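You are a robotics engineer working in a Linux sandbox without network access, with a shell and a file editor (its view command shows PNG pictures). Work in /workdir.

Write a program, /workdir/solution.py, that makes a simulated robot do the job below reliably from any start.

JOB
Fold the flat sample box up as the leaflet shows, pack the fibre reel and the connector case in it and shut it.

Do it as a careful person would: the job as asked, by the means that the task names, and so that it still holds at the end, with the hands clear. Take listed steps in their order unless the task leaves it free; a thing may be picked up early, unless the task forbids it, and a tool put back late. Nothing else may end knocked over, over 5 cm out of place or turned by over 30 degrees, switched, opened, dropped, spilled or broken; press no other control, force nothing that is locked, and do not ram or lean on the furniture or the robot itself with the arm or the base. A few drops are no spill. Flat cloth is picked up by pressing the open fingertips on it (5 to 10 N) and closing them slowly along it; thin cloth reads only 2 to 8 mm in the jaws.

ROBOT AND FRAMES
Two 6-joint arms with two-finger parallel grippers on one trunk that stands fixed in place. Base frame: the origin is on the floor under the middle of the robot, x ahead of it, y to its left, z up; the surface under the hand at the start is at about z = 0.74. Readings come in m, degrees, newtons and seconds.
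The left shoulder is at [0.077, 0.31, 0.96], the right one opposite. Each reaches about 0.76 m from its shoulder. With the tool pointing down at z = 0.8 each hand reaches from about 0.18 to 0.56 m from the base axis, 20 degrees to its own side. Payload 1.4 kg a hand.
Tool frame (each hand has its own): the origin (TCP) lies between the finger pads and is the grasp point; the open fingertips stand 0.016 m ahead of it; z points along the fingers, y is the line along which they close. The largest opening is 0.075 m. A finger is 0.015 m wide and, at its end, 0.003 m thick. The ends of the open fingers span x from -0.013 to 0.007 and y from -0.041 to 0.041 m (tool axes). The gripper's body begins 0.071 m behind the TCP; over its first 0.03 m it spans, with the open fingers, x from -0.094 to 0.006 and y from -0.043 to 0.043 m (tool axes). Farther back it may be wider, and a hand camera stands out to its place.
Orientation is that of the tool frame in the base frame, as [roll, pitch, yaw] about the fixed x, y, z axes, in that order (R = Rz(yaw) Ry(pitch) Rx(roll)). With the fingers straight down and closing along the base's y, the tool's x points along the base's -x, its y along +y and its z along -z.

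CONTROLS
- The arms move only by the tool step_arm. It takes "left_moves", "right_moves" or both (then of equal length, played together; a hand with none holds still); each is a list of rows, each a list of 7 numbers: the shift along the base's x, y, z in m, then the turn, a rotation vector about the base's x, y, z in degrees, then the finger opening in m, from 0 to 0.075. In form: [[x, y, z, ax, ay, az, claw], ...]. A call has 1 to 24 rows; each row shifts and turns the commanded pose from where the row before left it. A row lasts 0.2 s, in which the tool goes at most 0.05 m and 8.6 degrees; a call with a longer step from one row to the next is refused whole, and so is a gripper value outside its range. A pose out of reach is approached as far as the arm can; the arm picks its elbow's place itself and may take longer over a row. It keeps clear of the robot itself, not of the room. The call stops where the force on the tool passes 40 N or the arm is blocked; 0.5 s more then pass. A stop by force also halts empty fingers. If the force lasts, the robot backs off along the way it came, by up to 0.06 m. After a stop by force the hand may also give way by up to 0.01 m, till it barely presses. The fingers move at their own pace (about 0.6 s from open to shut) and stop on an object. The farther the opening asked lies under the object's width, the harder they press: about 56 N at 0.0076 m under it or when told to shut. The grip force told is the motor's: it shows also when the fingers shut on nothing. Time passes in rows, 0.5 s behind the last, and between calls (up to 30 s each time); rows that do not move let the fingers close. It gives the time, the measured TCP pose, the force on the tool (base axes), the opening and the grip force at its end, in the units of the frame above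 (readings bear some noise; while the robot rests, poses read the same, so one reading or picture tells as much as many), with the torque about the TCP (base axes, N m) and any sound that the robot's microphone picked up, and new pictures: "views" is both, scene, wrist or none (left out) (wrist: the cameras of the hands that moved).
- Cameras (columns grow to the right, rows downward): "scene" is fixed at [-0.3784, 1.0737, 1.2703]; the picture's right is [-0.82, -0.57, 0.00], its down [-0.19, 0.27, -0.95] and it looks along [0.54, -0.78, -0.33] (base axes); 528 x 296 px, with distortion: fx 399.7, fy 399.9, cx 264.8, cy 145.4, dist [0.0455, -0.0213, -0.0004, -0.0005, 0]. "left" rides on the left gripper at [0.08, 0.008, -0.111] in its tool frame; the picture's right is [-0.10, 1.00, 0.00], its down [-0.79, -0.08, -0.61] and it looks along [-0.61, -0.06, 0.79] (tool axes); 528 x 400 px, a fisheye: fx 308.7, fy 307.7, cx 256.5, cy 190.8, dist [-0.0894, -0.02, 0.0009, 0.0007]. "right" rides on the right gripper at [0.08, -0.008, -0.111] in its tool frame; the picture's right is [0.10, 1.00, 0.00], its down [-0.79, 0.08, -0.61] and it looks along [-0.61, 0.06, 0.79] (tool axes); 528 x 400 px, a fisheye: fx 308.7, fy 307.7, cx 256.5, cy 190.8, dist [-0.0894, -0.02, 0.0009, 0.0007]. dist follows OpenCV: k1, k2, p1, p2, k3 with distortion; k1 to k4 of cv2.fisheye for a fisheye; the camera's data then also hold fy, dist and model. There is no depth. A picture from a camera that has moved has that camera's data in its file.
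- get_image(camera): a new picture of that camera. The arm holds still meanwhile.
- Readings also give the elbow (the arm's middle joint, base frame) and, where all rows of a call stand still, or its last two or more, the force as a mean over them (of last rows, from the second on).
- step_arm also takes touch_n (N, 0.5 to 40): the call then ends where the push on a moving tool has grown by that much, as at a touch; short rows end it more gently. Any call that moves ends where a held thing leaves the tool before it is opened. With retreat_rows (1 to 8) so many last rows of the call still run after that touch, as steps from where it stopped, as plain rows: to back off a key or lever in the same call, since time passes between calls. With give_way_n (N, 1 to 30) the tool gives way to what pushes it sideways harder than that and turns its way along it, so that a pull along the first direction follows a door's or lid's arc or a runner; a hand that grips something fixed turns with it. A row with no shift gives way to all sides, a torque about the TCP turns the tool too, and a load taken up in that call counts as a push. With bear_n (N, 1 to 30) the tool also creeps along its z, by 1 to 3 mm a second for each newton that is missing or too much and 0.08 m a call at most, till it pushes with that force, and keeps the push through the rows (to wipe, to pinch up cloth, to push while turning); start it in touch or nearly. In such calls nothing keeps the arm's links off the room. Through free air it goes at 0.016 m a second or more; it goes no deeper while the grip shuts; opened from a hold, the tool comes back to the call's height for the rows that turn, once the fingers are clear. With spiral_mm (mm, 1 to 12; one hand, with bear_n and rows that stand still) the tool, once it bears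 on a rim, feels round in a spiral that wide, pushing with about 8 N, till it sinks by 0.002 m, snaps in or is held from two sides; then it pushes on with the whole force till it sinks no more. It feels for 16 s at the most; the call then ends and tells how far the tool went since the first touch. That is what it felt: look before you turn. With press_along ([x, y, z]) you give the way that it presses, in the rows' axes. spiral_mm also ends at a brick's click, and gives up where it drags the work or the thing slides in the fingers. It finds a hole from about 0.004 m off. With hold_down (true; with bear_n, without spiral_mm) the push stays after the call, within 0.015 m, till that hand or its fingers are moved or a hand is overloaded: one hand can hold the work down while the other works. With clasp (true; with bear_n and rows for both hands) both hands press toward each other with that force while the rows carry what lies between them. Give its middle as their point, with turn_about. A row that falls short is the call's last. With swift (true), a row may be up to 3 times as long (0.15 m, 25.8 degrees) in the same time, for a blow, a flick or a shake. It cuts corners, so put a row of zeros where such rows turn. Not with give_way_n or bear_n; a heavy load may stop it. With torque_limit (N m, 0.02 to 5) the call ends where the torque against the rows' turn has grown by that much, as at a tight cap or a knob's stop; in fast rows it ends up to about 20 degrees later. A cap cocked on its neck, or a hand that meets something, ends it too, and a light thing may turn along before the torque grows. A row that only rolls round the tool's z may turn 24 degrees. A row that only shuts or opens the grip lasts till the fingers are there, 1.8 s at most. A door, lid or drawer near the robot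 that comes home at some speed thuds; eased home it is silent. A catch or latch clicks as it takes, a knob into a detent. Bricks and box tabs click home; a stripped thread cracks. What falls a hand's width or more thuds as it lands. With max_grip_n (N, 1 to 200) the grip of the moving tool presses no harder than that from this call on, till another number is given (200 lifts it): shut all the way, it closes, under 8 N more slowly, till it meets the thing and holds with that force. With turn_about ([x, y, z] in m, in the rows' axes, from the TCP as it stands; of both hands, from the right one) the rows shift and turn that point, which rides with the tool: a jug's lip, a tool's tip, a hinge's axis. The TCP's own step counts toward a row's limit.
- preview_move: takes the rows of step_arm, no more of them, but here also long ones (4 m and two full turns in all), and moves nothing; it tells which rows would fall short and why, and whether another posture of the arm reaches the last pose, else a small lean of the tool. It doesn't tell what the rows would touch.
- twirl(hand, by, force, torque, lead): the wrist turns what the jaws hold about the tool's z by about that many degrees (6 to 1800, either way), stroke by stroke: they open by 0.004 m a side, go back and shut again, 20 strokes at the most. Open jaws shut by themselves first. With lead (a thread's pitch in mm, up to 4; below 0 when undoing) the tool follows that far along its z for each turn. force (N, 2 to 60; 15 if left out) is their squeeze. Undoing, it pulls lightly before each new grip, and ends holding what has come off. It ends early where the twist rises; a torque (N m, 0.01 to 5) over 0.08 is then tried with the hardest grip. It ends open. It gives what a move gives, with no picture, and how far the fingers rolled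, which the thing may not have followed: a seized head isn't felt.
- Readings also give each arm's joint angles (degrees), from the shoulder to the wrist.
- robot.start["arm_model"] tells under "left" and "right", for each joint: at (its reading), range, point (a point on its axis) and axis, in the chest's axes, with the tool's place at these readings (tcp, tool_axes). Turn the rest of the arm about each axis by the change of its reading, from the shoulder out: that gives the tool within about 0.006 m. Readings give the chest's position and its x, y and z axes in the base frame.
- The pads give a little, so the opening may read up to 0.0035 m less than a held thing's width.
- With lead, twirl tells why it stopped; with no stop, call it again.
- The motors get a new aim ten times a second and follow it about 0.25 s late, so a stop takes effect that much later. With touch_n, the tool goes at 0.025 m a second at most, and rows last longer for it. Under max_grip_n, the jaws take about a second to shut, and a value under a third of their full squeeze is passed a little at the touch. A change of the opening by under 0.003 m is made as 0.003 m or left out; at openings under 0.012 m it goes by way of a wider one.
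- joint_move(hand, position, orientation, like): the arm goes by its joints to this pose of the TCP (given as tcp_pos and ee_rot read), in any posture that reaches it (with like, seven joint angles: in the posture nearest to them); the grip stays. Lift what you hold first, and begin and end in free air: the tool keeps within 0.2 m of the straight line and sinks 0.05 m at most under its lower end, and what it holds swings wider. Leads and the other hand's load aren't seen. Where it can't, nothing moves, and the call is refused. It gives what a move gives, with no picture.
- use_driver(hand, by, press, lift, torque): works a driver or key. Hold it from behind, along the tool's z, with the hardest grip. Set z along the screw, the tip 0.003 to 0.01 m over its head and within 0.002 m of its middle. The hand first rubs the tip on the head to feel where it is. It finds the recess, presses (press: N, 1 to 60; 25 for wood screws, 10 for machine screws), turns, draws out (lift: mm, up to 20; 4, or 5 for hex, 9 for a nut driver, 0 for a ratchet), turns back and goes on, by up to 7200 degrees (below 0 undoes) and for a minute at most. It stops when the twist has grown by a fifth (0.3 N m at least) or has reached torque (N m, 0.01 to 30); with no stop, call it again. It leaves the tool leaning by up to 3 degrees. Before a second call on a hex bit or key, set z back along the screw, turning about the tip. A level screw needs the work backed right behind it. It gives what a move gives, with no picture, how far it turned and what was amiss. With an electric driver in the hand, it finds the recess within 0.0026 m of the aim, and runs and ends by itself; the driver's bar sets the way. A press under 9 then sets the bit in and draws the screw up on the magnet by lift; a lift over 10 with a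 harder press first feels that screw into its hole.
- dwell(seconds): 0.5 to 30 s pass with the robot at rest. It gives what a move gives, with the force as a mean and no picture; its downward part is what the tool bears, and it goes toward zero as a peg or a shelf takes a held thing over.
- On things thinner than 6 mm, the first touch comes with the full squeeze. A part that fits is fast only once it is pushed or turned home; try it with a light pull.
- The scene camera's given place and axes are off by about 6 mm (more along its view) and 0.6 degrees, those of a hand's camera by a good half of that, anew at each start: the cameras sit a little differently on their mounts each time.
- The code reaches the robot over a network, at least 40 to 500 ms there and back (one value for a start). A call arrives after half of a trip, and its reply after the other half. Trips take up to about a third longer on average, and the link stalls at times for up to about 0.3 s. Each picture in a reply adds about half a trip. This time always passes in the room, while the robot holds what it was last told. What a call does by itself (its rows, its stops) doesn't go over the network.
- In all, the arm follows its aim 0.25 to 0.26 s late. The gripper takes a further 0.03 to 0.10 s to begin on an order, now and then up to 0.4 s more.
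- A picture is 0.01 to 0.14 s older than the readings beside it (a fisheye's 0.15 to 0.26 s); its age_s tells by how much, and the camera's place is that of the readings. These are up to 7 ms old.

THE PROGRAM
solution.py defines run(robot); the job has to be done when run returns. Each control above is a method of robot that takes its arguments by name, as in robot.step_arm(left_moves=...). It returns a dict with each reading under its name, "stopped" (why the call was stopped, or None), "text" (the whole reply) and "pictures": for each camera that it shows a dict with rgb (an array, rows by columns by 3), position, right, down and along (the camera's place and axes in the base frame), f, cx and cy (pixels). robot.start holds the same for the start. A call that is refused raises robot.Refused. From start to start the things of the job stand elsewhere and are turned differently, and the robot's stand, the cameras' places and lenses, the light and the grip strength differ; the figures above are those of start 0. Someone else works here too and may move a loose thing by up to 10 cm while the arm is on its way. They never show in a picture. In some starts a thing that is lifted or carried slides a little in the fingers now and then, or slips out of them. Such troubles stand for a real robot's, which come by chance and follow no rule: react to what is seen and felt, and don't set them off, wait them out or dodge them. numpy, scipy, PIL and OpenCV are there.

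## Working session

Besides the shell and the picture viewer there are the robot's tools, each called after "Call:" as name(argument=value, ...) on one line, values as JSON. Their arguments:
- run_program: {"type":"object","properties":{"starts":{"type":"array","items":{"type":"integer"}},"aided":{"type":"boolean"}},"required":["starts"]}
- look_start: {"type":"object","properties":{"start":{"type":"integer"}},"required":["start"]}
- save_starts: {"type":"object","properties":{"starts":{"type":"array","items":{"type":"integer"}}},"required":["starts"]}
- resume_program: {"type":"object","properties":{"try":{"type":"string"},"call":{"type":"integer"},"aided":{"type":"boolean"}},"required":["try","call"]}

Start 0 reads:
time_s: 0.0
left_tcp_pos: [0.3543, 0.4899, 0.9501]
left_ee_rot: [179.3, 0.4, -179.0]
left_force: [-0.5, 0.3, 0.3]
left_moment: [0.03, 0.03, 0.01]
left_width: 0.075
left_grip_force: 0.0
left_joint angles: [-29.2, 25.4, 0.0, 80.1, 73.8, 90.4, -28.2]
left_elbow: [0.176, 0.365, 1.1979]
right_tcp_pos: [0.3419, -0.1948, 0.9505]
right_ee_rot: [179.1, -0.1, -179.6]
right_force: [0.9, -0.2, 0.5]
right_moment: [0.04, -0.01, 0.01]
right_width: 0.075
right_grip_force: 0.0
right_joint angles: [17.5, 15.5, 0.0, 93.6, 70.7, 89.1, 17.1]
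right_elbow: [0.1472, -0.273, 1.214]
chest position: [-0.0001, 0.0001, 0.9601]
chest axes: [[1.0, 0.0, 0.0], [0.0, 1.0, 0.0], [0.0, 0.0, 1.0]]
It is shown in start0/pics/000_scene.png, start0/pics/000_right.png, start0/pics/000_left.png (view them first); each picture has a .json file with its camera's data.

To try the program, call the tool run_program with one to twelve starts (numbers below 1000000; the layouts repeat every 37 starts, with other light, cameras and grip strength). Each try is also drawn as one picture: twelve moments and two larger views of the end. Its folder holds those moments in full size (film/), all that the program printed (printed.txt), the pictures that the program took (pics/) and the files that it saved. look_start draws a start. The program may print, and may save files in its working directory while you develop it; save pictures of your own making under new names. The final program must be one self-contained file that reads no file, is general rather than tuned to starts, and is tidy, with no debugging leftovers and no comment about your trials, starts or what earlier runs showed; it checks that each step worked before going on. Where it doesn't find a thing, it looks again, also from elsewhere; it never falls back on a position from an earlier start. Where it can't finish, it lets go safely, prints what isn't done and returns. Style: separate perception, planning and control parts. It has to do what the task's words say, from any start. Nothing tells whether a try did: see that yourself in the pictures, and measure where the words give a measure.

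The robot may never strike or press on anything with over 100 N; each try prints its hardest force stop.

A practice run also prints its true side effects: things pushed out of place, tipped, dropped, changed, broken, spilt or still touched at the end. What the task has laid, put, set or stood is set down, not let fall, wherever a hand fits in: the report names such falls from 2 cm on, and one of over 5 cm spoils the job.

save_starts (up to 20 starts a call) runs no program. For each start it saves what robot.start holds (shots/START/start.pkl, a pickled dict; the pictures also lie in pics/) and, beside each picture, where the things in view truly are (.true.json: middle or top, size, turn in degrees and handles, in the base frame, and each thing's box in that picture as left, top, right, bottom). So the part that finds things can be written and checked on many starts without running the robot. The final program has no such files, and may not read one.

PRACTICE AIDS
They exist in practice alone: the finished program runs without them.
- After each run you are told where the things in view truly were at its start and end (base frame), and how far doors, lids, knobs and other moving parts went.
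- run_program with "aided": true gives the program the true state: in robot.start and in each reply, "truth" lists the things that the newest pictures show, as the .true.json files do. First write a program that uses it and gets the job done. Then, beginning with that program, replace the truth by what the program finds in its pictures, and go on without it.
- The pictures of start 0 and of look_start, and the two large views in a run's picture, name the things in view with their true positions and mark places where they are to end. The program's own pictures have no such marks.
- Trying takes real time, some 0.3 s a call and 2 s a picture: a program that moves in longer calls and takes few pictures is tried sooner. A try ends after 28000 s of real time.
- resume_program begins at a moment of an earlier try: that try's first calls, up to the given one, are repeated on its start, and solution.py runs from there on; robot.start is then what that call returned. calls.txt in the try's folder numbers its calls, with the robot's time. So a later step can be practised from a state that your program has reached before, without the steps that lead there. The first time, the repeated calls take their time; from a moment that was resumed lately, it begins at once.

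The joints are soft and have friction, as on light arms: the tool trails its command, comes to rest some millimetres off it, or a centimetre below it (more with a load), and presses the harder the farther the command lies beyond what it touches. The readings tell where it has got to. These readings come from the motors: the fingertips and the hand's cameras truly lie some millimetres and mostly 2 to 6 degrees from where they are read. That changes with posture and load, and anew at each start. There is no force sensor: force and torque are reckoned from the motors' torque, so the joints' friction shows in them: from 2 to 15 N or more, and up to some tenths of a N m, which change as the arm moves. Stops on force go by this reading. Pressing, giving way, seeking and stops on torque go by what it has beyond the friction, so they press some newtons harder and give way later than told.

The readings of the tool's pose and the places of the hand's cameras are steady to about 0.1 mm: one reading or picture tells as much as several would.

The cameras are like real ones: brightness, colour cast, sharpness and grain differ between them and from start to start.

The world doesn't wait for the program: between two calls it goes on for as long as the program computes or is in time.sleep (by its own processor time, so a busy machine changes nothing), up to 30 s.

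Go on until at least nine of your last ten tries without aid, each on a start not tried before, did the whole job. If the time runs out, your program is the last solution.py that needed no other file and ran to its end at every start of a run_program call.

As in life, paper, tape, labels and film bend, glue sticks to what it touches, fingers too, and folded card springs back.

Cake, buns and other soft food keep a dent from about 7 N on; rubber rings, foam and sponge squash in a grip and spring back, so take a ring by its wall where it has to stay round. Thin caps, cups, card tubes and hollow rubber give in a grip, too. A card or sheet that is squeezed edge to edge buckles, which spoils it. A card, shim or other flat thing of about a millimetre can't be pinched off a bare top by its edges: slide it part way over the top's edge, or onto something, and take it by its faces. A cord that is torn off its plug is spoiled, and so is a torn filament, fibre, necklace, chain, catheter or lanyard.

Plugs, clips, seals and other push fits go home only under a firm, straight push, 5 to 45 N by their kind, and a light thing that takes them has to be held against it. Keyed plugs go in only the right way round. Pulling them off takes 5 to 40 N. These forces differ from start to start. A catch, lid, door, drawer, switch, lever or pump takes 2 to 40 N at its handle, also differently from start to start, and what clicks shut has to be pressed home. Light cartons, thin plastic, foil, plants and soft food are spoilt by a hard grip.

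```bash
cd /workdir; ls -laR . | head -50; nproc; free -g; python3 -c "import cv2, scipy, numpy; print(cv2.__version__, scipy.__version__, numpy.__version__)"; pip list 2>/dev/null | head -50
```

```text
.:
total 16
drwxr-xr-x  4 agent agent 4096 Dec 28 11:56 .
drwxr-xr-x 22 root  root  4096 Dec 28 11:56 ..
drwxr-xr-x  2 agent agent 4096 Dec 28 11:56 pics
drwxr-xr-x  3 agent agent 4096 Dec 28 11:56 start0

./pics:
total 8
drwxr-xr-x 2 agent agent 4096 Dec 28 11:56 .
drwxr-xr-x 4 agent agent 4096 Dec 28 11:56 ..

./start0:
total 12
drwxr-xr-x 3 agent agent 4096 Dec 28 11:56 .
drwxr-xr-x 4 agent agent 4096 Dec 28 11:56 ..
drwxr-xr-x 2 agent agent 4096 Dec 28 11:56 pics

./start0/pics:
total 860
drwxr-xr-x 2 agent agent   4096 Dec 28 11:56 .
drwxr-xr-x 3 agent agent   4096 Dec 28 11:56 ..
-rw-r--r-- 1 agent agent    274 Jan  1  1970 000_left.json
-rw-r--r-- 1 agent agent 291007 Jan  1  1970 000_left.png
-rw-r--r-- 1 agent agent    273 Jan  1  1970 000_right.json
-rw-r--r-- 1 agent agent 288725 Jan  1  1970 000_right.png
-rw-r--r-- 1 agent agent    278 Jan  1  1970 000_scene.json
-rw-r--r-- 1 agent agent 274312 Jan  1  1970 000_scene.png
2
               total        used        free      shared  buff/cache   available
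Mem:               3           0           3           0           0           3
Swap:              0           0           0
4.12.0 1.16.1 2.3.5
```

View /workdir/start0/pics/000_scene.png

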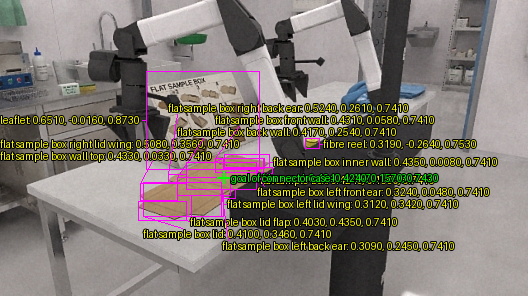

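View /workdir/start0/pics/000_right.png

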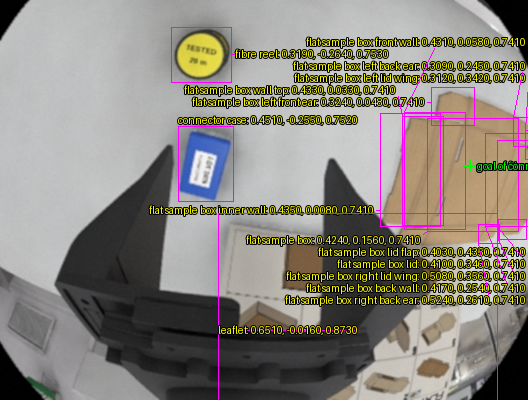

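View /workdir/start0/pics/000_left.png

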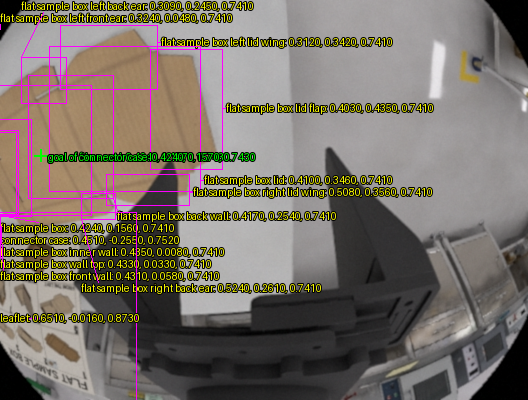

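Call:
save_starts(starts=[0,1,2,3,4,5,6,7,8,9,10,11,12,13,14,15,16,17,18,19])

```text
shots/0: start.pkl, pics/000_scene.true.json, pics/000_right.true.json, pics/000_left.true.json
shots/1: start.pkl, pics/000_scene.true.json, pics/000_right.true.json, pics/000_left.true.json
shots/2: start.pkl, pics/000_scene.true.json, pics/000_right.true.json, pics/000_left.true.json
shots/3: start.pkl, pics/000_scene.true.json, pics/000_right.true.json, pics/000_left.true.json
shots/4: start.pkl, pics/000_scene.true.json, pics/000_right.true.json, pics/000_left.true.json
shots/5: start.pkl, pics/000_scene.true.json, pics/000_right.true.json, pics/000_left.true.json
shots/6: start.pkl, pics/000_scene.true.json, pics/000_right.true.json, pics/000_left.true.json
shots/7: start.pkl, pics/000_scene.true.json, pics/000_right.true.json, pics/000_left.true.json
shots/8: start.pkl, pics/000_scene.true.json, pics/000_right.true.json, pics/000_left.true.json
shots/9: start.pkl, pics/000_scene.true.json, pics/000_right.true.json, pics/000_left.true.json
shots/10: start.pkl, pics/000_scene.true.json, pics/000_right.true.json, pics/000_left.true.json
shots/11: start.pkl, pics/000_scene.true.json, pics/000_right.true.json, pics/000_left.true.json
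shots/12: start.pkl, pics/000_scene.true.json, pics/000_right.true.json, pics/000_left.true.json
shots/13: start.pkl, pics/000_scene.true.json, pics/000_right.true.json, pics/000_left.true.json
shots/14: start.pkl, pics/000_scene.true.json, pics/000_right.true.json, pics/000_left.true.json
shots/15: start.pkl, pics/000_scene.true.json, pics/000_right.true.json, pics/000_left.true.json
shots/16: start.pkl, pics/000_scene.true.json, pics/000_right.true.json, pics/000_left.true.json
shots/17: start.pkl, pics/000_scene.true.json, pics/000_right.true.json, pics/000_left.true.json
shots/18: start.pkl, pics/000_scene.true.json, pics/000_right.true.json, pics/000_left.true.json
shots/19: start.pkl, pics/000_scene.true.json, pics/000_right.true.json, pics/000_left.true.json
```

```bash
cd /workdir; cat start0/pics/*.json; ls -R shots | head -40; python3 -c "import matplotlib; print(matplotlib.__version__)"; python3 -c "import mujoco"; python3 -V; which gcc g++
```

```text
{"position": [0.2735, 0.4952, 1.0607], "right": [0.0793, 0.9968, 0.0129], "down": [0.7841, -0.0704, 0.6166], "along": [0.6155, -0.0388, -0.7872], "f": 308.7, "cx": 256.5, "cy": 190.8, "fy": 307.7, "dist": [-0.0894, -0.02, 0.0009, 0.0007], "model": "fisheye", "age_s": 0.183}{"position": [0.2618, -0.2052, 1.0624], "right": [-0.1044, 0.9944, 0.015], "down": [0.7881, 0.0734, 0.6111], "along": [0.6066, 0.0756, -0.7914], "f": 308.7, "cx": 256.5, "cy": 190.8, "fy": 307.7, "dist": [-0.0894, -0.02, 0.0009, 0.0007], "model": "fisheye", "age_s": 0.235}{"position": [-0.3784, 1.0737, 1.2703], "right": [-0.8213, -0.5705, 0.0], "down": [-0.1861, 0.268, -0.9453], "along": [0.5393, -0.7763, -0.3263], "f": 399.7, "cx": 264.8, "cy": 145.4, "fy": 399.9, "dist": [0.0455, -0.0213, -0.0004, -0.0005, 0], "model": "radial", "age_s": 0.04}shots:
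0
1
10
11
12
13
14
15
16
17
18
19
2
3
4
5
6
7
8
9

shots/0:
pics
start.pkl

shots/0/pics:
000_left.json
000_left.png
000_left.true.json
000_right.json
000_right.png
000_right.true.json
000_scene.json
000_scene.png
000_scene.true.json

shots/1:
pics
start.pkl
Python 3.13.15Traceback (most recent call last):
  File "<string>", line 1, in <module>
    import matplotlib; print(matplotlib.__version__)
    ^^^^^^^^^^^^^^^^^
ModuleNotFoundError: No module named 'matplotlib'
which: no gcc in (/usr/local/sbin:/usr/local/bin:/usr/sbin:/usr/bin:/sbin:/bin)
which: no g++ in (/usr/local/sbin:/usr/local/bin:/usr/sbin:/usr/bin:/sbin:/bin)
```

```bash
cd /workdir; python3 -c "
import pickle,json
d=pickle.load(open('shots/0/start.pkl','rb'))
for k,v in d.items():
    if k=='pictures':
        for c,p in v.items(): print(c,{a:(b if a!='rgb' else b.shape) for a,b in p.items()})
    else: print(k,v)
"; for c in scene left right; do echo; cat shots/0/pics/000_$c.true.json; done
python3 -c "
import cv2
for c in ['scene','left','right']:
    im=cv2.imread(f'shots/0/pics/000_{c}.png'); cv2.imwrite(f'/tmp/{c}.png',cv2.resize(im,None,fx=3,fy=3,interpolation=cv2.INTER_CUBIC))
"
```

```text
stopped None
text time_s: 0.0
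left_tcp_pos: [0.3543, 0.4899, 0.9501]
left_ee_rot: [179.3, 0.4, -179.0]
left_force: [-0.5, 0.3, 0.3]
left_moment: [0.03, 0.03, 0.01]
left_width: 0.075
left_grip_force: 0.0
left_joint angles: [-29.2, 25.4, 0.0, 80.1, 73.8, 90.4, -28.2]
left_elbow: [0.176, 0.365, 1.1979]
right_tcp_pos: [0.3419, -0.1948, 0.9505]
right_ee_rot: [179.1, -0.1, -179.6]
right_force: [0.9, -0.2, 0.5]
right_moment: [0.04, -0.01, 0.01]
right_width: 0.075
right_grip_force: 0.0
right_joint angles: [17.5, 15.5, 0.0, 93.6, 70.7, 89.1, 17.1]
right_elbow: [0.1472, -0.273, 1.214]
chest position: [-0.0001, 0.0001, 0.9601]
chest axes: [[1.0, 0.0, 0.0], [0.0, 1.0, 0.0], [0.0, 0.0, 1.0]]
time_s 0.0
left_tcp_pos [0.3543, 0.4899, 0.9501]
left_ee_rot [179.3, 0.4, -179.0]
left_force [-0.5, 0.3, 0.3]
left_moment [0.03, 0.03, 0.01]
left_width 0.075
left_grip_force 0.0
left_joint angles [-29.2, 25.4, 0.0, 80.1, 73.8, 90.4, -28.2]
left_elbow [0.176, 0.365, 1.1979]
right_tcp_pos [0.3419, -0.1948, 0.9505]
right_ee_rot [179.1, -0.1, -179.6]
right_force [0.9, -0.2, 0.5]
right_moment [0.04, -0.01, 0.01]
right_width 0.075
right_grip_force 0.0
right_joint angles [17.5, 15.5, 0.0, 93.6, 70.7, 89.1, 17.1]
right_elbow [0.1472, -0.273, 1.214]
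chest position [-0.0001, 0.0001, 0.9601]
chest axes [[1.0, 0.0, 0.0], [0.0, 1.0, 0.0], [0.0, 0.0, 1.0]]
scene {'position': array([-0.3784,  1.0737,  1.2703]), 'right': array([-0.8213, -0.5705,  0.    ]), 'down': array([-0.1861,  0.268 , -0.9453]), 'along': array([ 0.5393, -0.7763, -0.3263]), 'f': 399.7, 'cx': 264.8, 'cy': 145.4, 'fy': 399.9, 'dist': array([ 0.0455, -0.0213, -0.0004, -0.0005,  0.    ]), 'model': 'radial', 'age_s': 0.04, 'rgb': (296, 528, 3)}
right {'position': array([ 0.2618, -0.2052,  1.0624]), 'right': array([-0.1044,  0.9944,  0.015 ]), 'down': array([0.7881, 0.0734, 0.6111]), 'along': array([ 0.6066,  0.0756, -0.7914]), 'f': 308.7, 'cx': 256.5, 'cy': 190.8, 'fy': 307.7, 'dist': array([-0.0894, -0.02  ,  0.0009,  0.0007]), 'model': 'fisheye', 'age_s': 0.235, 'rgb': (400, 528, 3)}
left {'position': array([0.2735, 0.4952, 1.0607]), 'right': array([0.0793, 0.9968, 0.0129]), 'down': array([ 0.7841, -0.0704,  0.6166]), 'along': array([ 0.6155, -0.0388, -0.7872]), 'f': 308.7, 'cx': 256.5, 'cy': 190.8, 'fy': 307.7, 'dist': array([-0.0894, -0.02  ,  0.0009,  0.0007]), 'model': 'fisheye', 'age_s': 0.183, 'rgb': (400, 528, 3)}
arm_model {'left': {'at': [-29.21, 25.4, 0.0, 80.11, 73.78, 90.42, -28.17], 'range': [[-148.0, 173.0], [-88.0, 118.0], [0.0, 0.0], [2.0, 175.0], [-88.0, 88.0], [2.0, 178.0], [-118.0, 118.0]], 'point': [[0.06, 0.3, -0.0409], [0.0775, 0.3097, 0.0], [0.0775, 0.3097, 0.0], [0.1763, 0.365, 0.2385], [0.3964, 0.4881, 0.2308], [0.4316, 0.5078, 0.1573], [0.3974, 0.489, 0.1215]], 'axis': [[0.0, 0.0, -1.0], [-0.488, 0.8728, 0.0], [0.0, 0.0, 0.0], [-0.488, 0.8728, 0.0], [-0.488, 0.8728, 0.0], [0.8728, 0.488, 0.0123], [-0.0071, -0.0125, 0.9999]], 'slides': [False, False, False, False, False, False, False], 'tcp': [0.3543, 0.4898, -0.0098], 'tool_axes':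 [[-0.9998, -0.0181, -0.0074], [-0.0182, 0.9998, 0.0123], [0.0071, 0.0125, -0.9999]]}, 'right': {'at': [17.54, 15.55, 0.0, 93.56, 70.75, 89.14, 17.15], 'range': [[-148.0, 173.0], [-88.0, 118.0], [0.0, 0.0], [2.0, 175.0], [-88.0, 88.0], [2.0, 178.0], [-118.0, 118.0]], 'point': [[0.06, -0.3, -0.0409], [0.0791, -0.2939, 0.0], [0.0791, -0.2939, 0.0], [0.1465, -0.2726, 0.2543], [0.386, -0.1969, 0.2308], [0.4239, -0.185, 0.1569], [0.3861, -0.1964, 0.1215]], 'axis': [[0.0, 0.0, 1.0], [-0.3014, 0.9535, 0.0], [0.0, 0.0, 0.0], [-0.3014, 0.9535, 0.0], [-0.3014, 0.9535, 0.0], [-0.9535, -0.3014, -0.0026], [-0.0021, 0.015, -0.9999]], 'slides': [False, False, False, False, False, False, False], 'tcp': [0.3418, -0.1947, -0.0094], 'tool_axes': [[-1.0, -0.0069, 0.002], [-0.0069, 0.9999, 0.0151], [-0.0021, 0.015, -0.9999]]}}

{"time_s": 0.0, "things": [{"name": "flat sample box", "centre": [0.424, 0.156, 0.741], "size": [0.173, 0.153, 0.003], "yaw": 4.0, "tilt": 0, "foot_top_z": [0.74, 0.743], "box": [186, 162, 256, 189]}, {"name": "fibre reel", "centre": [0.319, -0.264, 0.753], "size": [0.054, 0.054, 0.026], "yaw": 81.0, "tilt": 0, "foot_top_z": [0.74, 0.766], "box": [305, 138, 319, 148]}, {"name": "flat sample box inside", "top": [0.424, 0.157, 0.743], "size": [0.146, 0.116], "yaw": 4.0}, {"name": "connector case", "centre": [0.451, -0.255, 0.752], "size": [0.081, 0.047, 0.024], "yaw": -10.0, "tilt": 0, "foot_top_z": [0.74, 0.764]}, {"name": "flat sample box lid flap", "centre": [0.403, 0.435, 0.741], "handles": [[0.402, 0.444, 0.741]], "moves": "turns", "axis": [1.0, 0.07, 0.0], "pivot": [0.404, 0.417, 0.741], "now": 0.0, "shut_open": [90.0, 0.0], "box": [138, 201, 186, 220]}, {"name": "flat sample box left lid wing", "centre": [0.312, 0.342, 0.741], "handles": [[0.3, 0.351, 0.741]], "moves":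 "turns", "axis": [-0.07, 1.0, 0.0], "pivot": [0.328, 0.34, 0.741], "now": 0.0, "shut_open": [90.0, 0.0], "box": [191, 195, 223, 216]}, {"name": "flat sample box lid", "centre": [0.41, 0.346, 0.741], "moves": "turns", "axis": [1.0, 0.07, 0.0], "pivot": [0.415, 0.275, 0.741], "now": 0.0, "shut_open": [90.0, 0.0], "box": [143, 182, 221, 216]}, {"name": "flat sample box right lid wing", "centre": [0.508, 0.356, 0.741], "handles": [[0.518, 0.367, 0.741]], "moves": "turns", "axis": [0.07, -1.0, 0.0], "pivot": [0.492, 0.353, 0.741], "now": 0.0, "shut_open": [90.0, 0.0], "box": [140, 183, 177, 200]}, {"name": "flat sample box inner wall", "centre": [0.435, 0.008, 0.741], "handles": [[0.436, -0.005, 0.741]], "moves": "turns", "axis": [-1.0, -0.07, 0.0], "pivot": [0.433, 0.03, 0.741], "now": 0.0, "shut_open": [90.0, 0.0], "box": [224, 154, 269, 167]}, {"name": "flat sample box left front ear", "centre": [0.324, 0.048, 0.741], "handles": [[0.334, 0.027, 0.741]], "moves": "turns", "axis": [-1.0, -0.07, 0.0], "pivot": [0.321, 0.075, 0.741], "now": -0.0, "shut_open": [90.0, 0.0], "box": [257, 167, 272, 173]}, {"name": "flat sample box wall top", "centre": [0.433, 0.033, 0.741], "moves": "turns", "axis": [-1.0, -0.07, 0.0], "pivot": [0.433, 0.036, 0.741], "now": -0.0, "shut_open": [90.0, 0.0], "box": [223, 158, 264, 168]}, {"name": "flat sample box back wall", "centre": [0.417, 0.254, 0.741], "moves": "turns", "axis": [1.0, 0.07, 0.0], "pivot": [0.418, 0.232, 0.741], "now": -0.0, "shut_open": [90.0, 0.0], "box": [177, 177, 230, 195]}, {"name": "flat sample box left back ear", "centre": [0.309, 0.245, 0.741], "handles": [[0.317, 0.264, 0.741]], "moves": "turns", "axis": [1.0, 0.07, 0.0], "pivot": [0.31, 0.221, 0.741], "now": 0.0, "shut_open": [90.0, 0.0], "box": [222, 189, 235, 198]},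 {"name": "flat sample box front wall", "centre": [0.431, 0.058, 0.741], "moves": "turns", "axis": [-1.0, -0.07, 0.0], "pivot": [0.43, 0.079, 0.741], "now": -0.0, "shut_open": [90.0, 0.0], "box": [215, 158, 263, 172]}, {"name": "flat sample box right back ear", "centre": [0.524, 0.261, 0.741], "handles": [[0.519, 0.279, 0.741]], "moves": "turns", "axis": [1.0, 0.07, 0.0], "pivot": [0.527, 0.237, 0.741], "now": 0.0, "shut_open": [90.0, 0.0], "box": [168, 174, 186, 183]}, {"name": "leaflet", "centre": [0.651, -0.016, 0.873], "size": [0.42, 0.193, 0.265], "yaw": -94.0, "tilt": 0, "foot_top_z": [0.74, 1.005], "box": [146, 71, 259, 169]}]}
{"time_s": 0.0, "things": [{"name": "flat sample box", "centre": [0.424, 0.156, 0.741], "size": [0.173, 0.153, 0.003], "yaw": 4.0, "tilt": 0, "foot_top_z": [0.74, 0.743], "box": [-15, 85, 91, 215]}, {"name": "fibre reel", "centre": [0.319, -0.264, 0.753], "size": [0.054, 0.054, 0.026], "yaw": 81.0, "tilt": 0, "foot_top_z": [0.74, 0.766]}, {"name": "flat sample box inside", "top": [0.424, 0.157, 0.743], "size": [0.146, 0.116], "yaw": 4.0}, {"name": "connector case", "centre": [0.451, -0.255, 0.752], "size": [0.081, 0.047, 0.024], "yaw": -10.0, "tilt": 0, "foot_top_z": [0.74, 0.764], "box": [-43, 190, -35, 219]}, {"name": "flat sample box lid flap", "centre": [0.403, 0.435, 0.741], "handles": [[0.402, 0.444, 0.741]], "moves": "turns", "axis": [1.0, 0.07, 0.0], "pivot": [0.404, 0.417, 0.741], "now": 0.0, "shut_open": [90.0, 0.0], "box": [150, 49, 222, 169]}, {"name": "flat sample box left lid wing", "centre": [0.312, 0.342, 0.741], "handles": [[0.3, 0.351, 0.741]], "moves": "turns", "axis": [-0.07, 1.0, 0.0], "pivot": [0.328, 0.34, 0.741], "now": 0.0, "shut_open": [90.0, 0.0], "box": [60, 25, 157, 89]}, {"name": "flat sample box lid", "centre":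 [0.41, 0.346, 0.741], "moves": "turns", "axis": [1.0, 0.07, 0.0], "pivot": [0.415, 0.275, 0.741], "now": 0.0, "shut_open": [90.0, 0.0], "box": [49, 46, 200, 191]}, {"name": "flat sample box right lid wing", "centre": [0.508, 0.356, 0.741], "handles": [[0.518, 0.367, 0.741]], "moves": "turns", "axis": [0.07, -1.0, 0.0], "pivot": [0.492, 0.353, 0.741], "now": 0.0, "shut_open": [90.0, 0.0], "box": [106, 174, 189, 205]}, {"name": "flat sample box inner wall", "centre": [0.435, 0.008, 0.741], "handles": [[0.436, -0.005, 0.741]], "moves": "turns", "axis": [-1.0, -0.07, 0.0], "pivot": [0.433, 0.03, 0.741], "now": 0.0, "shut_open": [90.0, 0.0], "box": [-29, 132, 16, 215]}, {"name": "flat sample box left front ear", "centre": [0.324, 0.048, 0.741], "handles": [[0.334, 0.027, 0.741]], "moves": "turns", "axis": [-1.0, -0.07, 0.0], "pivot": [0.321, 0.075, 0.741], "now": -0.0, "shut_open": [90.0, 0.0], "box": [-29, 108, -8, 143]}, {"name": "flat sample box wall top", "centre": [0.433, 0.033, 0.741], "moves": "turns", "axis": [-1.0, -0.07, 0.0], "pivot": [0.433, 0.036, 0.741], "now": -0.0, "shut_open": [90.0, 0.0], "box": [-24, 130, 18, 214]}, {"name": "flat sample box back wall", "centre": [0.417, 0.254, 0.741], "moves": "turns", "axis": [1.0, 0.07, 0.0], "pivot": [0.418, 0.232, 0.741], "now": -0.0, "shut_open": [90.0, 0.0], "box": [28, 75, 113, 198]}, {"name": "flat sample box left back ear", "centre": [0.309, 0.245, 0.741], "handles": [[0.317, 0.264, 0.741]], "moves": "turns", "axis": [1.0, 0.07, 0.0], "pivot": [0.31, 0.221, 0.741], "now": 0.0, "shut_open": [90.0, 0.0], "box": [21, 57, 66, 103]}, {"name": "flat sample box front wall", "centre": [0.431, 0.058, 0.741], "moves": "turns", "axis": [-1.0, -0.07, 0.0], "pivot": [0.43, 0.079, 0.741], "now": -0.0, "shut_open": [90.0, 0.0],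 "box": [-24, 119, 31, 216]}, {"name": "flat sample box right back ear", "centre": [0.524, 0.261, 0.741], "handles": [[0.519, 0.279, 0.741]], "moves": "turns", "axis": [1.0, 0.07, 0.0], "pivot": [0.527, 0.237, 0.741], "now": 0.0, "shut_open": [90.0, 0.0], "box": [81, 193, 115, 219]}, {"name": "leaflet", "centre": [0.651, -0.016, 0.873], "size": [0.42, 0.193, 0.265], "yaw": -94.0, "tilt": 0, "foot_top_z": [0.74, 1.005], "box": [-43, 212, 136, 422]}]}
{"time_s": 0.0, "things": [{"name": "flat sample box", "centre": [0.424, 0.156, 0.741], "size": [0.173, 0.153, 0.003], "yaw": 4.0, "tilt": 0, "foot_top_z": [0.74, 0.743], "box": [427, 118, 518, 231]}, {"name": "fibre reel", "centre": [0.319, -0.264, 0.753], "size": [0.054, 0.054, 0.026], "yaw": 81.0, "tilt": 0, "foot_top_z": [0.74, 0.766], "box": [171, 27, 231, 82]}, {"name": "flat sample box inside", "top": [0.424, 0.157, 0.743], "size": [0.146, 0.116], "yaw": 4.0}, {"name": "connector case", "centre": [0.451, -0.255, 0.752], "size": [0.081, 0.047, 0.024], "yaw": -10.0, "tilt": 0, "foot_top_z": [0.74, 0.764], "box": [178, 126, 233, 201]}, {"name": "flat sample box lid flap", "centre": [0.403, 0.435, 0.741], "handles": [[0.402, 0.444, 0.741]], "moves": "turns", "axis": [1.0, 0.07, 0.0], "pivot": [0.404, 0.417, 0.741], "now": 0.0, "shut_open": [90.0, 0.0], "box": [528, 155, 551, 219]}, {"name": "flat sample box left lid wing", "centre": [0.312, 0.342, 0.741], "handles": [[0.3, 0.351, 0.741]], "moves": "turns", "axis": [-0.07, 1.0, 0.0], "pivot": [0.328, 0.34, 0.741], "now": 0.0, "shut_open": [90.0, 0.0], "box": [525, 130, 551, 159]}, {"name": "flat sample box lid", "centre": [0.41, 0.346, 0.741], "moves": "turns", "axis": [1.0, 0.07, 0.0], "pivot": [0.415, 0.275, 0.741], "now": 0.0, "shut_open": [90.0, 0.0], "box": [497, 140,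 549, 226]}, {"name": "flat sample box right lid wing", "centre": [0.508, 0.356, 0.741], "handles": [[0.518, 0.367, 0.741]], "moves": "turns", "axis": [0.07, -1.0, 0.0], "pivot": [0.492, 0.353, 0.741], "now": 0.0, "shut_open": [90.0, 0.0], "box": [498, 219, 526, 239]}, {"name": "flat sample box inner wall", "centre": [0.435, 0.008, 0.741], "handles": [[0.436, -0.005, 0.741]], "moves": "turns", "axis": [-1.0, -0.07, 0.0], "pivot": [0.433, 0.03, 0.741], "now": 0.0, "shut_open": [90.0, 0.0], "box": [380, 113, 440, 226]}, {"name": "flat sample box left front ear", "centre": [0.324, 0.048, 0.741], "handles": [[0.334, 0.027, 0.741]], "moves": "turns", "axis": [-1.0, -0.07, 0.0], "pivot": [0.321, 0.075, 0.741], "now": -0.0, "shut_open": [90.0, 0.0], "box": [431, 87, 474, 125]}, {"name": "flat sample box wall top", "centre": [0.433, 0.033, 0.741], "moves": "turns", "axis": [-1.0, -0.07, 0.0], "pivot": [0.433, 0.036, 0.741], "now": -0.0, "shut_open": [90.0, 0.0], "box": [402, 116, 443, 225]}, {"name": "flat sample box back wall", "centre": [0.417, 0.254, 0.741], "moves": "turns", "axis": [1.0, 0.07, 0.0], "pivot": [0.418, 0.232, 0.741], "now": -0.0, "shut_open": [90.0, 0.0], "box": [485, 133, 528, 226]}, {"name": "flat sample box left back ear", "centre": [0.309, 0.245, 0.741], "handles": [[0.317, 0.264, 0.741]], "moves": "turns", "axis": [1.0, 0.07, 0.0], "pivot": [0.31, 0.221, 0.741], "now": 0.0, "shut_open": [90.0, 0.0], "box": [513, 117, 532, 146]}, {"name": "flat sample box front wall", "centre": [0.431, 0.058, 0.741], "moves": "turns", "axis": [-1.0, -0.07, 0.0], "pivot": [0.43, 0.079, 0.741], "now": -0.0, "shut_open": [90.0, 0.0], "box": [404, 112, 465, 229]}, {"name": "flat sample box right back ear", "centre": [0.524, 0.261, 0.741], "handles": [[0.519, 0.279, 0.741]], "moves":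 "turns", "axis": [1.0, 0.07, 0.0], "pivot": [0.527, 0.237, 0.741], "now": 0.0, "shut_open": [90.0, 0.0], "box": [478, 224, 499, 243]}, {"name": "leaflet", "centre": [0.651, -0.016, 0.873], "size": [0.42, 0.193, 0.265], "yaw": -94.0, "tilt": 0, "foot_top_z": [0.74, 1.005], "box": [218, 213, 497, 442]}]}
```

View /tmp/scene.png

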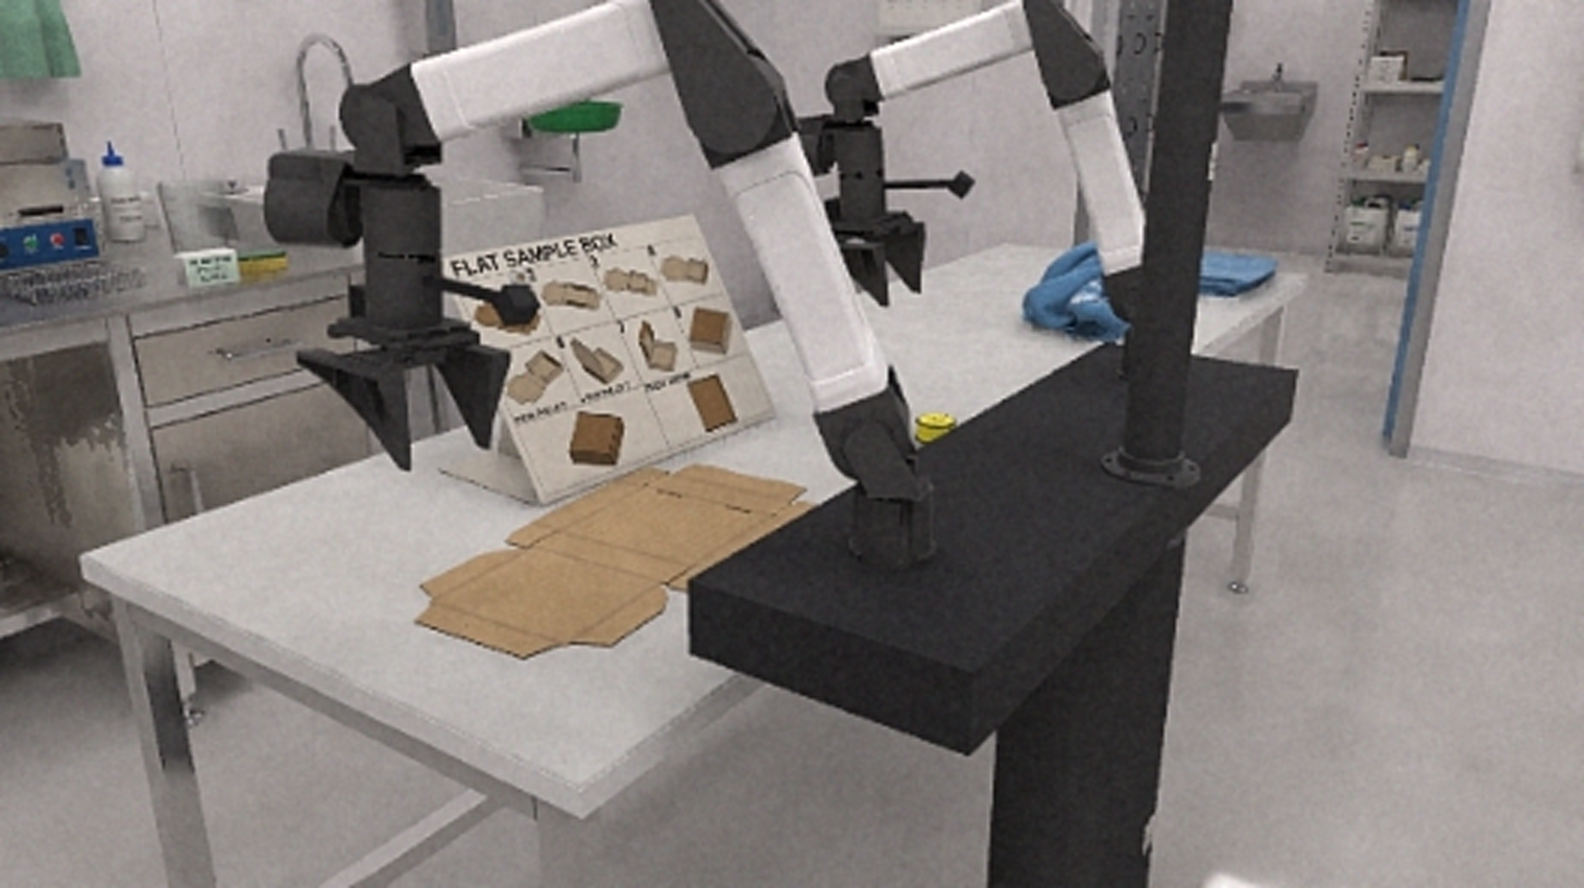

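View /tmp/left.png

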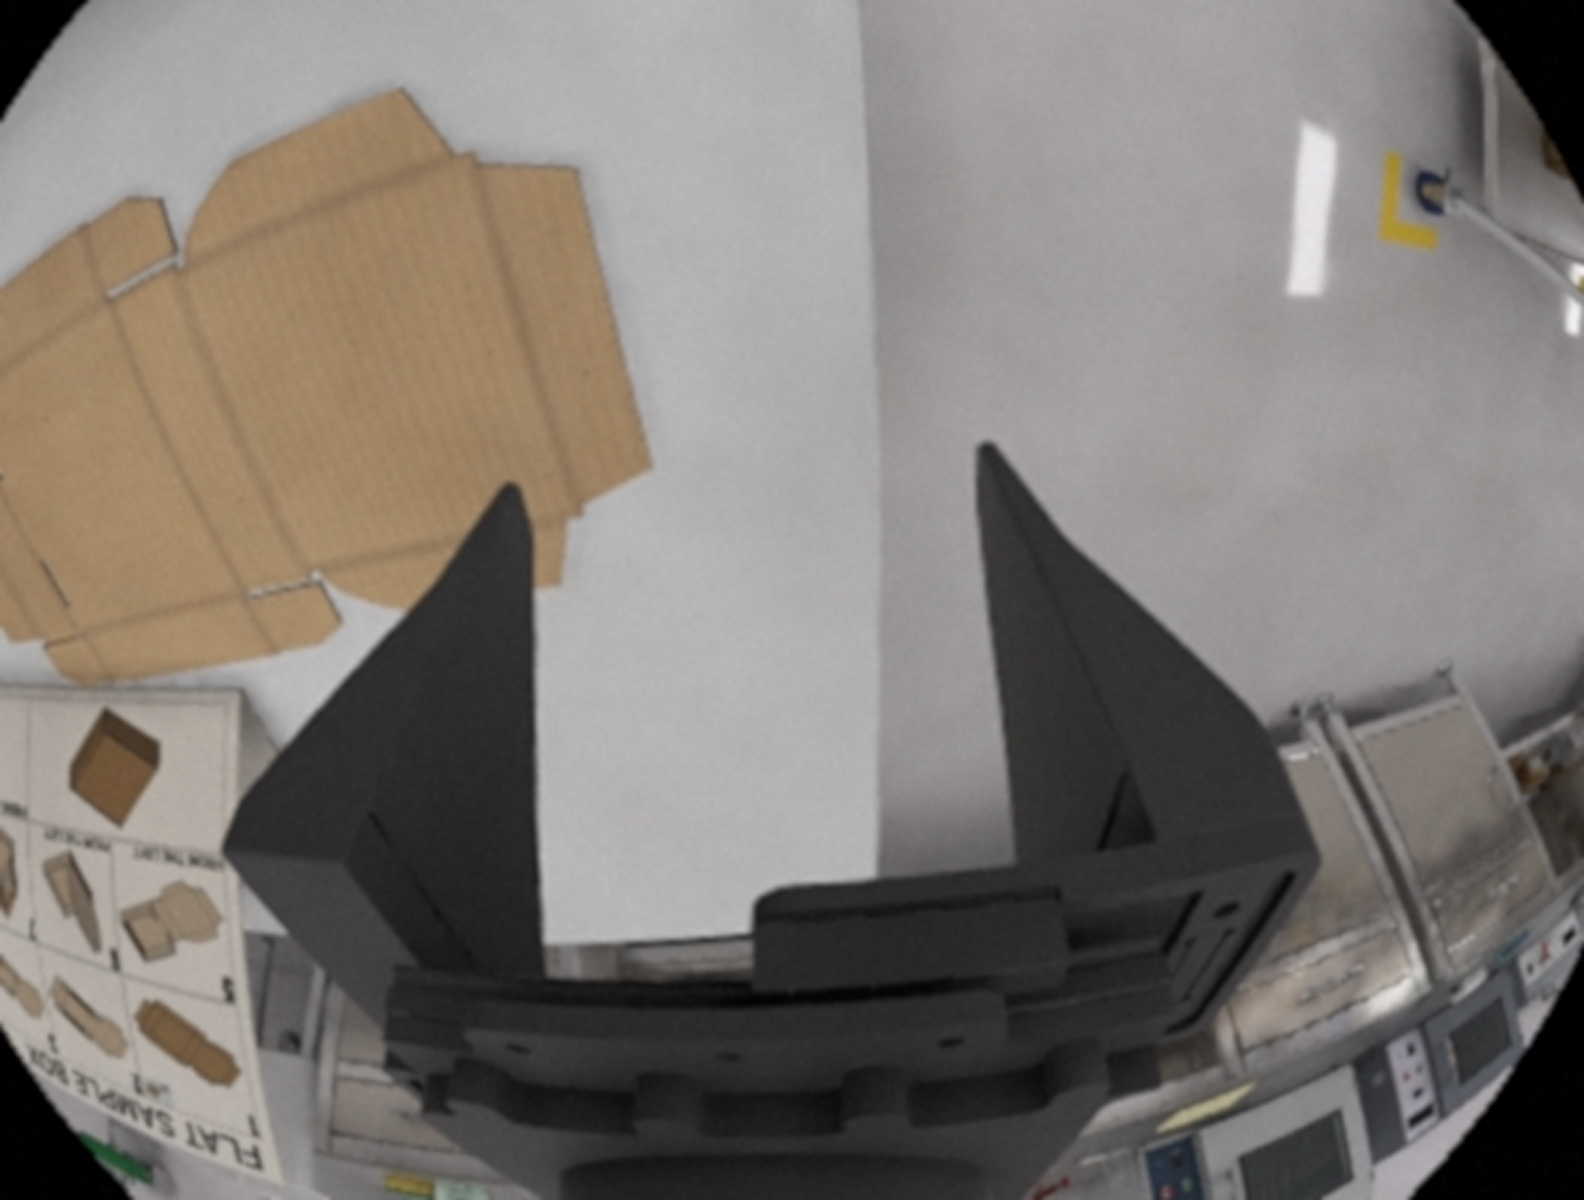

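View /tmp/right.png

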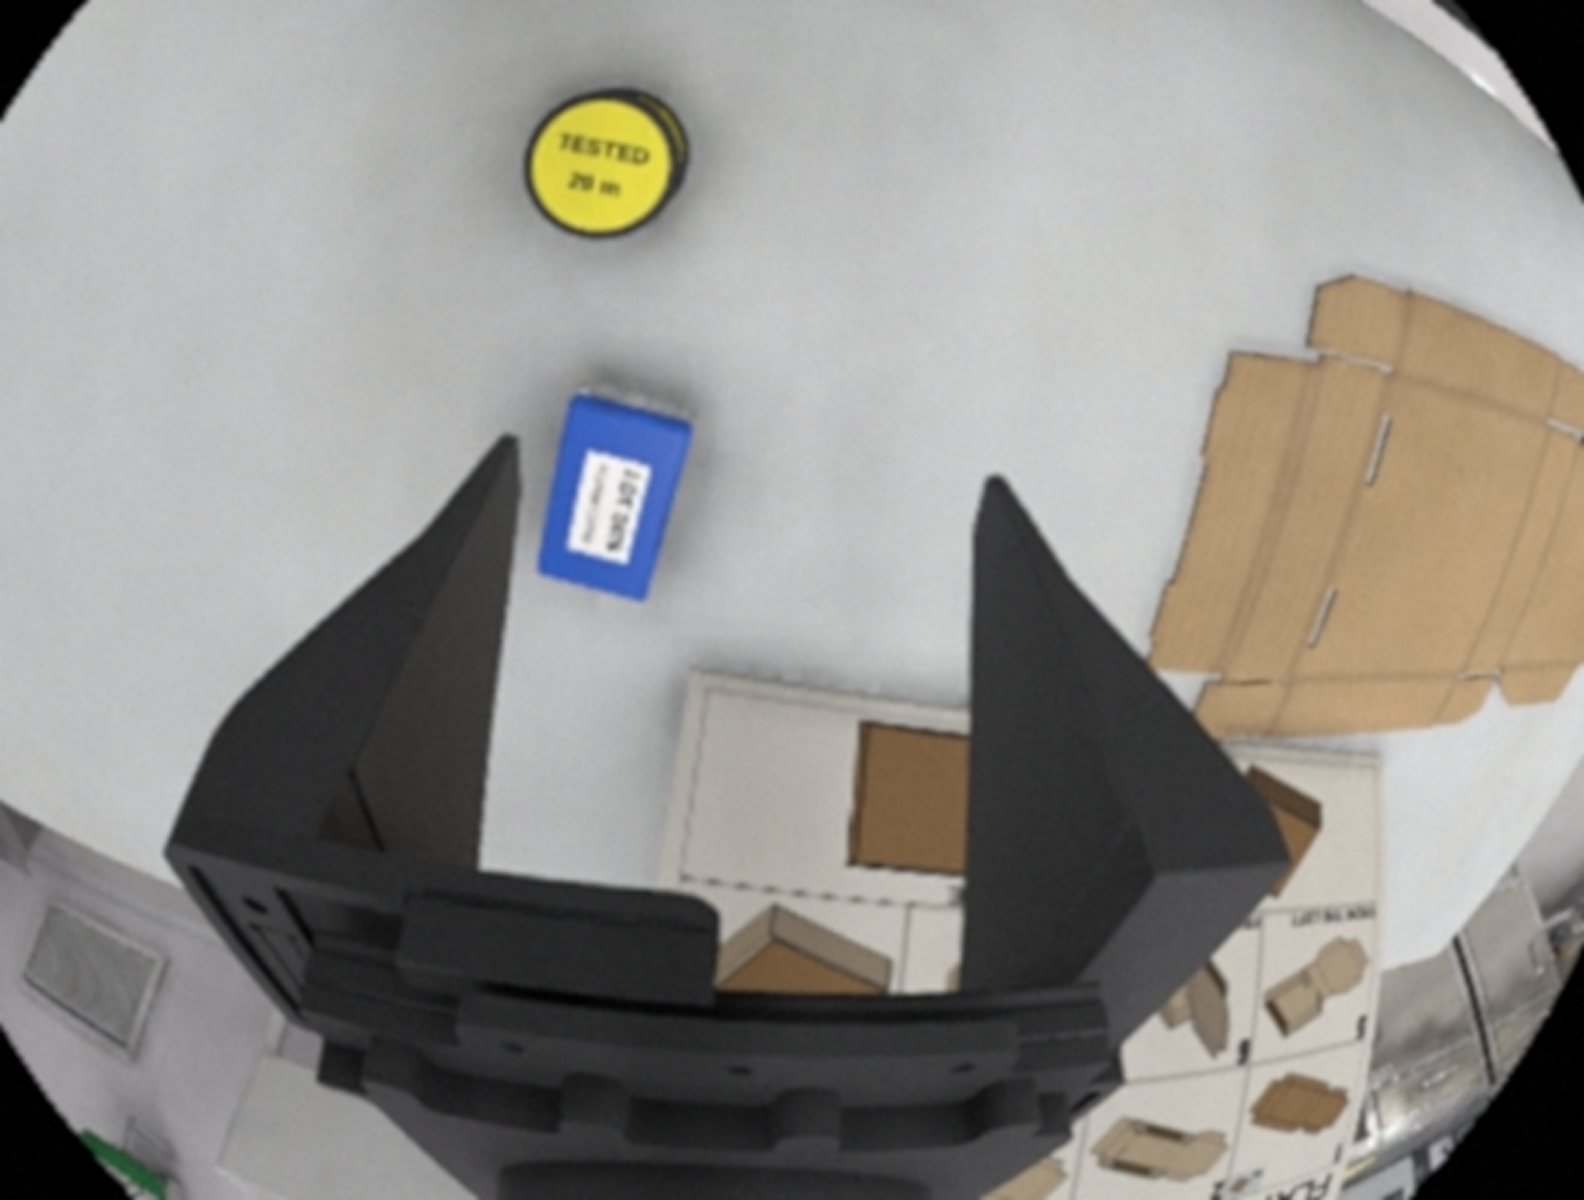

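```bash
cd /workdir; cat > summ.py <<'E'
import json,pickle,sys,glob,numpy as np
for s in sorted(int(p.split('/')[1]) for p in glob.glob('shots/*')):
    T={}
    for c in ['scene','left','right']:
        for t in json.load(open(f'shots/{s}/pics/000_{c}.true.json'))['things']: T[t['name']]=t
    d=pickle.load(open(f'shots/{s}/start.pkl','rb'))
    b=T['flat sample box']
    g=lambda n:(T[n]['centre'],T[n]['size'],T[n]['yaw']) if n in T else None
    print(s,'box',b['centre'],b['size'],b['yaw'],'lid',T['flat sample box lid']['centre'],'in',T['flat sample box inside']['size'])
    print('   reel',g('fibre reel'),'case',g('connector case'))
    print('   leaf',g('leaflet'),'L',d['left_tcp_pos'],'R',d['right_tcp_pos'], d['chest position'], [n for n in T if not n.startswith('flat') and n not in('fibre reel','connector case','leaflet')])
E
python3 summ.py
python3 -c "
import cv2,numpy as np
ims=[cv2.imread(f'shots/{s}/pics/000_scene.png') for s in range(12)]
cv2.imwrite('/tmp/a.png',np.vstack([np.hstack(ims[i*3:i*3+3]) for i in range(4)]))
"
```

```text
0 box [0.424, 0.156, 0.741] [0.173, 0.153, 0.003] 4.0 lid [0.41, 0.346, 0.741] in [0.146, 0.116]
   reel ([0.319, -0.264, 0.753], [0.054, 0.054, 0.026], 81.0) case ([0.451, -0.255, 0.752], [0.081, 0.047, 0.024], -10.0)
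   leaf ([0.651, -0.016, 0.873], [0.42, 0.193, 0.265], -94.0) L [0.3543, 0.4899, 0.9501] R [0.3419, -0.1948, 0.9505] [-0.0001, 0.0001, 0.9601] []
1 box [0.434, 0.067, 0.741] [0.173, 0.153, 0.003] -3.0 lid [0.445, 0.258, 0.741] in [0.146, 0.116]
   reel ([0.481, -0.137, 0.753], [0.054, 0.054, 0.026], -35.0) case ([0.465, -0.249, 0.752], [0.081, 0.047, 0.024], 51.0)
   leaf None L [0.3112, 0.1128, 0.9762] R [0.2384, -0.488, 0.9705] [-0.0001, 0.0001, 0.96] []
2 box [0.377, 0.114, 0.741] [0.173, 0.153, 0.003] -11.0 lid [0.413, 0.302, 0.741] in [0.146, 0.116]
   reel ([0.32, -0.181, 0.753], [0.054, 0.054, 0.026], 161.0) case ([0.568, -0.262, 0.752], [0.081, 0.047, 0.024], -88.0)
   leaf None L [0.3025, 0.1415, 0.9861] R [0.2551, -0.469, 1.014] [0.0001, 0.0002, 0.9601] []
3 box [0.349, 0.071, 0.741] [0.173, 0.153, 0.003] 168.0 lid [0.31, -0.116, 0.741] in [0.146, 0.116]
   reel ([0.336, -0.325, 0.753], [0.054, 0.054, 0.026], -23.0) case ([0.425, -0.292, 0.752], [0.081, 0.047, 0.024], -67.0)
   leaf None L [0.2654, 0.0517, 0.9866] R [0.2704, -0.5782, 0.9513] [0.0, 0.0001, 0.9599] []
4 box [0.47, 0.18, 0.741] [0.173, 0.153, 0.003] -160.0 lid [0.535, 0.0, 0.741] in [0.146, 0.116]
   reel ([0.541, -0.356, 0.753], [0.054, 0.054, 0.026], -136.0) case ([0.535, -0.167, 0.752], [0.081, 0.047, 0.024], -164.0)
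   leaf None L [0.2998, 0.1525, 0.9974] R [0.3291, -0.5241, 0.9529] [-0.0001, -0.0001, 0.96] []
5 box [0.509, 0.138, 0.741] [0.173, 0.153, 0.003] 16.0 lid [0.458, 0.322, 0.741] in [0.146, 0.116]
   reel ([0.385, -0.124, 0.753], [0.054, 0.054, 0.026], 158.0) case ([0.48, -0.218, 0.752], [0.081, 0.047, 0.024], -79.0)
   leaf None L [0.3513, 0.18, 0.9505] R [0.2662, -0.4554, 0.9991] [0.0001, 0.0, 0.96] []
6 box [0.424, 0.292, 0.741] [0.173, 0.153, 0.003] -171.0 lid [0.454, 0.103, 0.741] in [0.146, 0.116]
   reel ([0.384, -0.272, 0.753], [0.054, 0.054, 0.026], -32.0) case ([0.349, -0.132, 0.752], [0.081, 0.047, 0.024], 103.0)
   leaf None L [0.2981, 0.261, 0.9724] R [0.2679, -0.0467, 0.9892] [-0.0001, -0.0001, 0.9599] []
7 box [0.384, 0.244, 0.741] [0.173, 0.153, 0.003] 12.0 lid [0.342, 0.43, 0.741] in [0.146, 0.116]
   reel ([0.393, -0.212, 0.753], [0.054, 0.054, 0.026], 149.0) case ([0.425, -0.035, 0.752], [0.081, 0.047, 0.024], -72.0)
   leaf None L [0.2975, 0.2637, 0.9501] R [0.2926, -0.4094, 0.9884] [-0.0, -0.0001, 0.9602] []
8 box [0.47, 0.066, 0.741] [0.173, 0.153, 0.003] 24.0 lid [0.393, 0.241, 0.741] in [0.146, 0.116]
   reel ([0.591, -0.227, 0.753], [0.054, 0.054, 0.026], 53.0) case ([0.377, -0.294, 0.752], [0.081, 0.047, 0.024], 60.0)
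   leaf None L [0.2808, 0.432, 0.9999] R [0.3237, -0.2267, 0.9502] [-0.0001, 0.0, 0.9601] []
9 box [0.511, 0.176, 0.741] [0.173, 0.153, 0.003] 168.0 lid [0.472, -0.011, 0.741] in [0.146, 0.116]
   reel ([0.597, -0.164, 0.753], [0.054, 0.054, 0.026], -137.0) case ([0.399, -0.227, 0.752], [0.081, 0.047, 0.024], -126.0)
   leaf None L [0.3373, 0.2051, 0.9498] R [0.3368, -0.509, 0.9517] [0.0001, 0.0001, 0.9598] []
10 box [0.508, 0.273, 0.741] [0.173, 0.153, 0.003] 142.0 lid [0.391, 0.122, 0.741] in [0.146, 0.116]
   reel ([0.474, -0.055, 0.753], [0.054, 0.054, 0.026], -37.0) case ([0.487, -0.185, 0.752], [0.081, 0.047, 0.024], 50.0)
   leaf None L [0.3399, 0.2781, 0.95] R [0.369, -0.4583, 0.9518] [0.0002, -0.0001, 0.96] []
11 box [0.418, 0.159, 0.741] [0.173, 0.153, 0.003] 161.0 lid [0.355, -0.021, 0.741] in [0.146, 0.116]
   reel ([0.397, -0.221, 0.753], [0.054, 0.054, 0.026], -33.0) case ([0.546, -0.152, 0.752], [0.081, 0.047, 0.024], -68.0)
   leaf None L [0.3186, 0.1068, 0.9504] R [0.2883, -0.1658, 1.0091] [-0.0, -0.0, 0.96] []Traceback (most recent call last):
  File "/workdir/summ.py", line 9, in <module>
    print(s,'box',b['centre'],b['size'],b['yaw'],'lid',T['flat sample box lid']['centre'],'in',T['flat sample box inside']['size'])
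                                                       ~^^^^^^^^^^^^^^^^^^^^^^^
KeyError: 'flat sample box lid'
```

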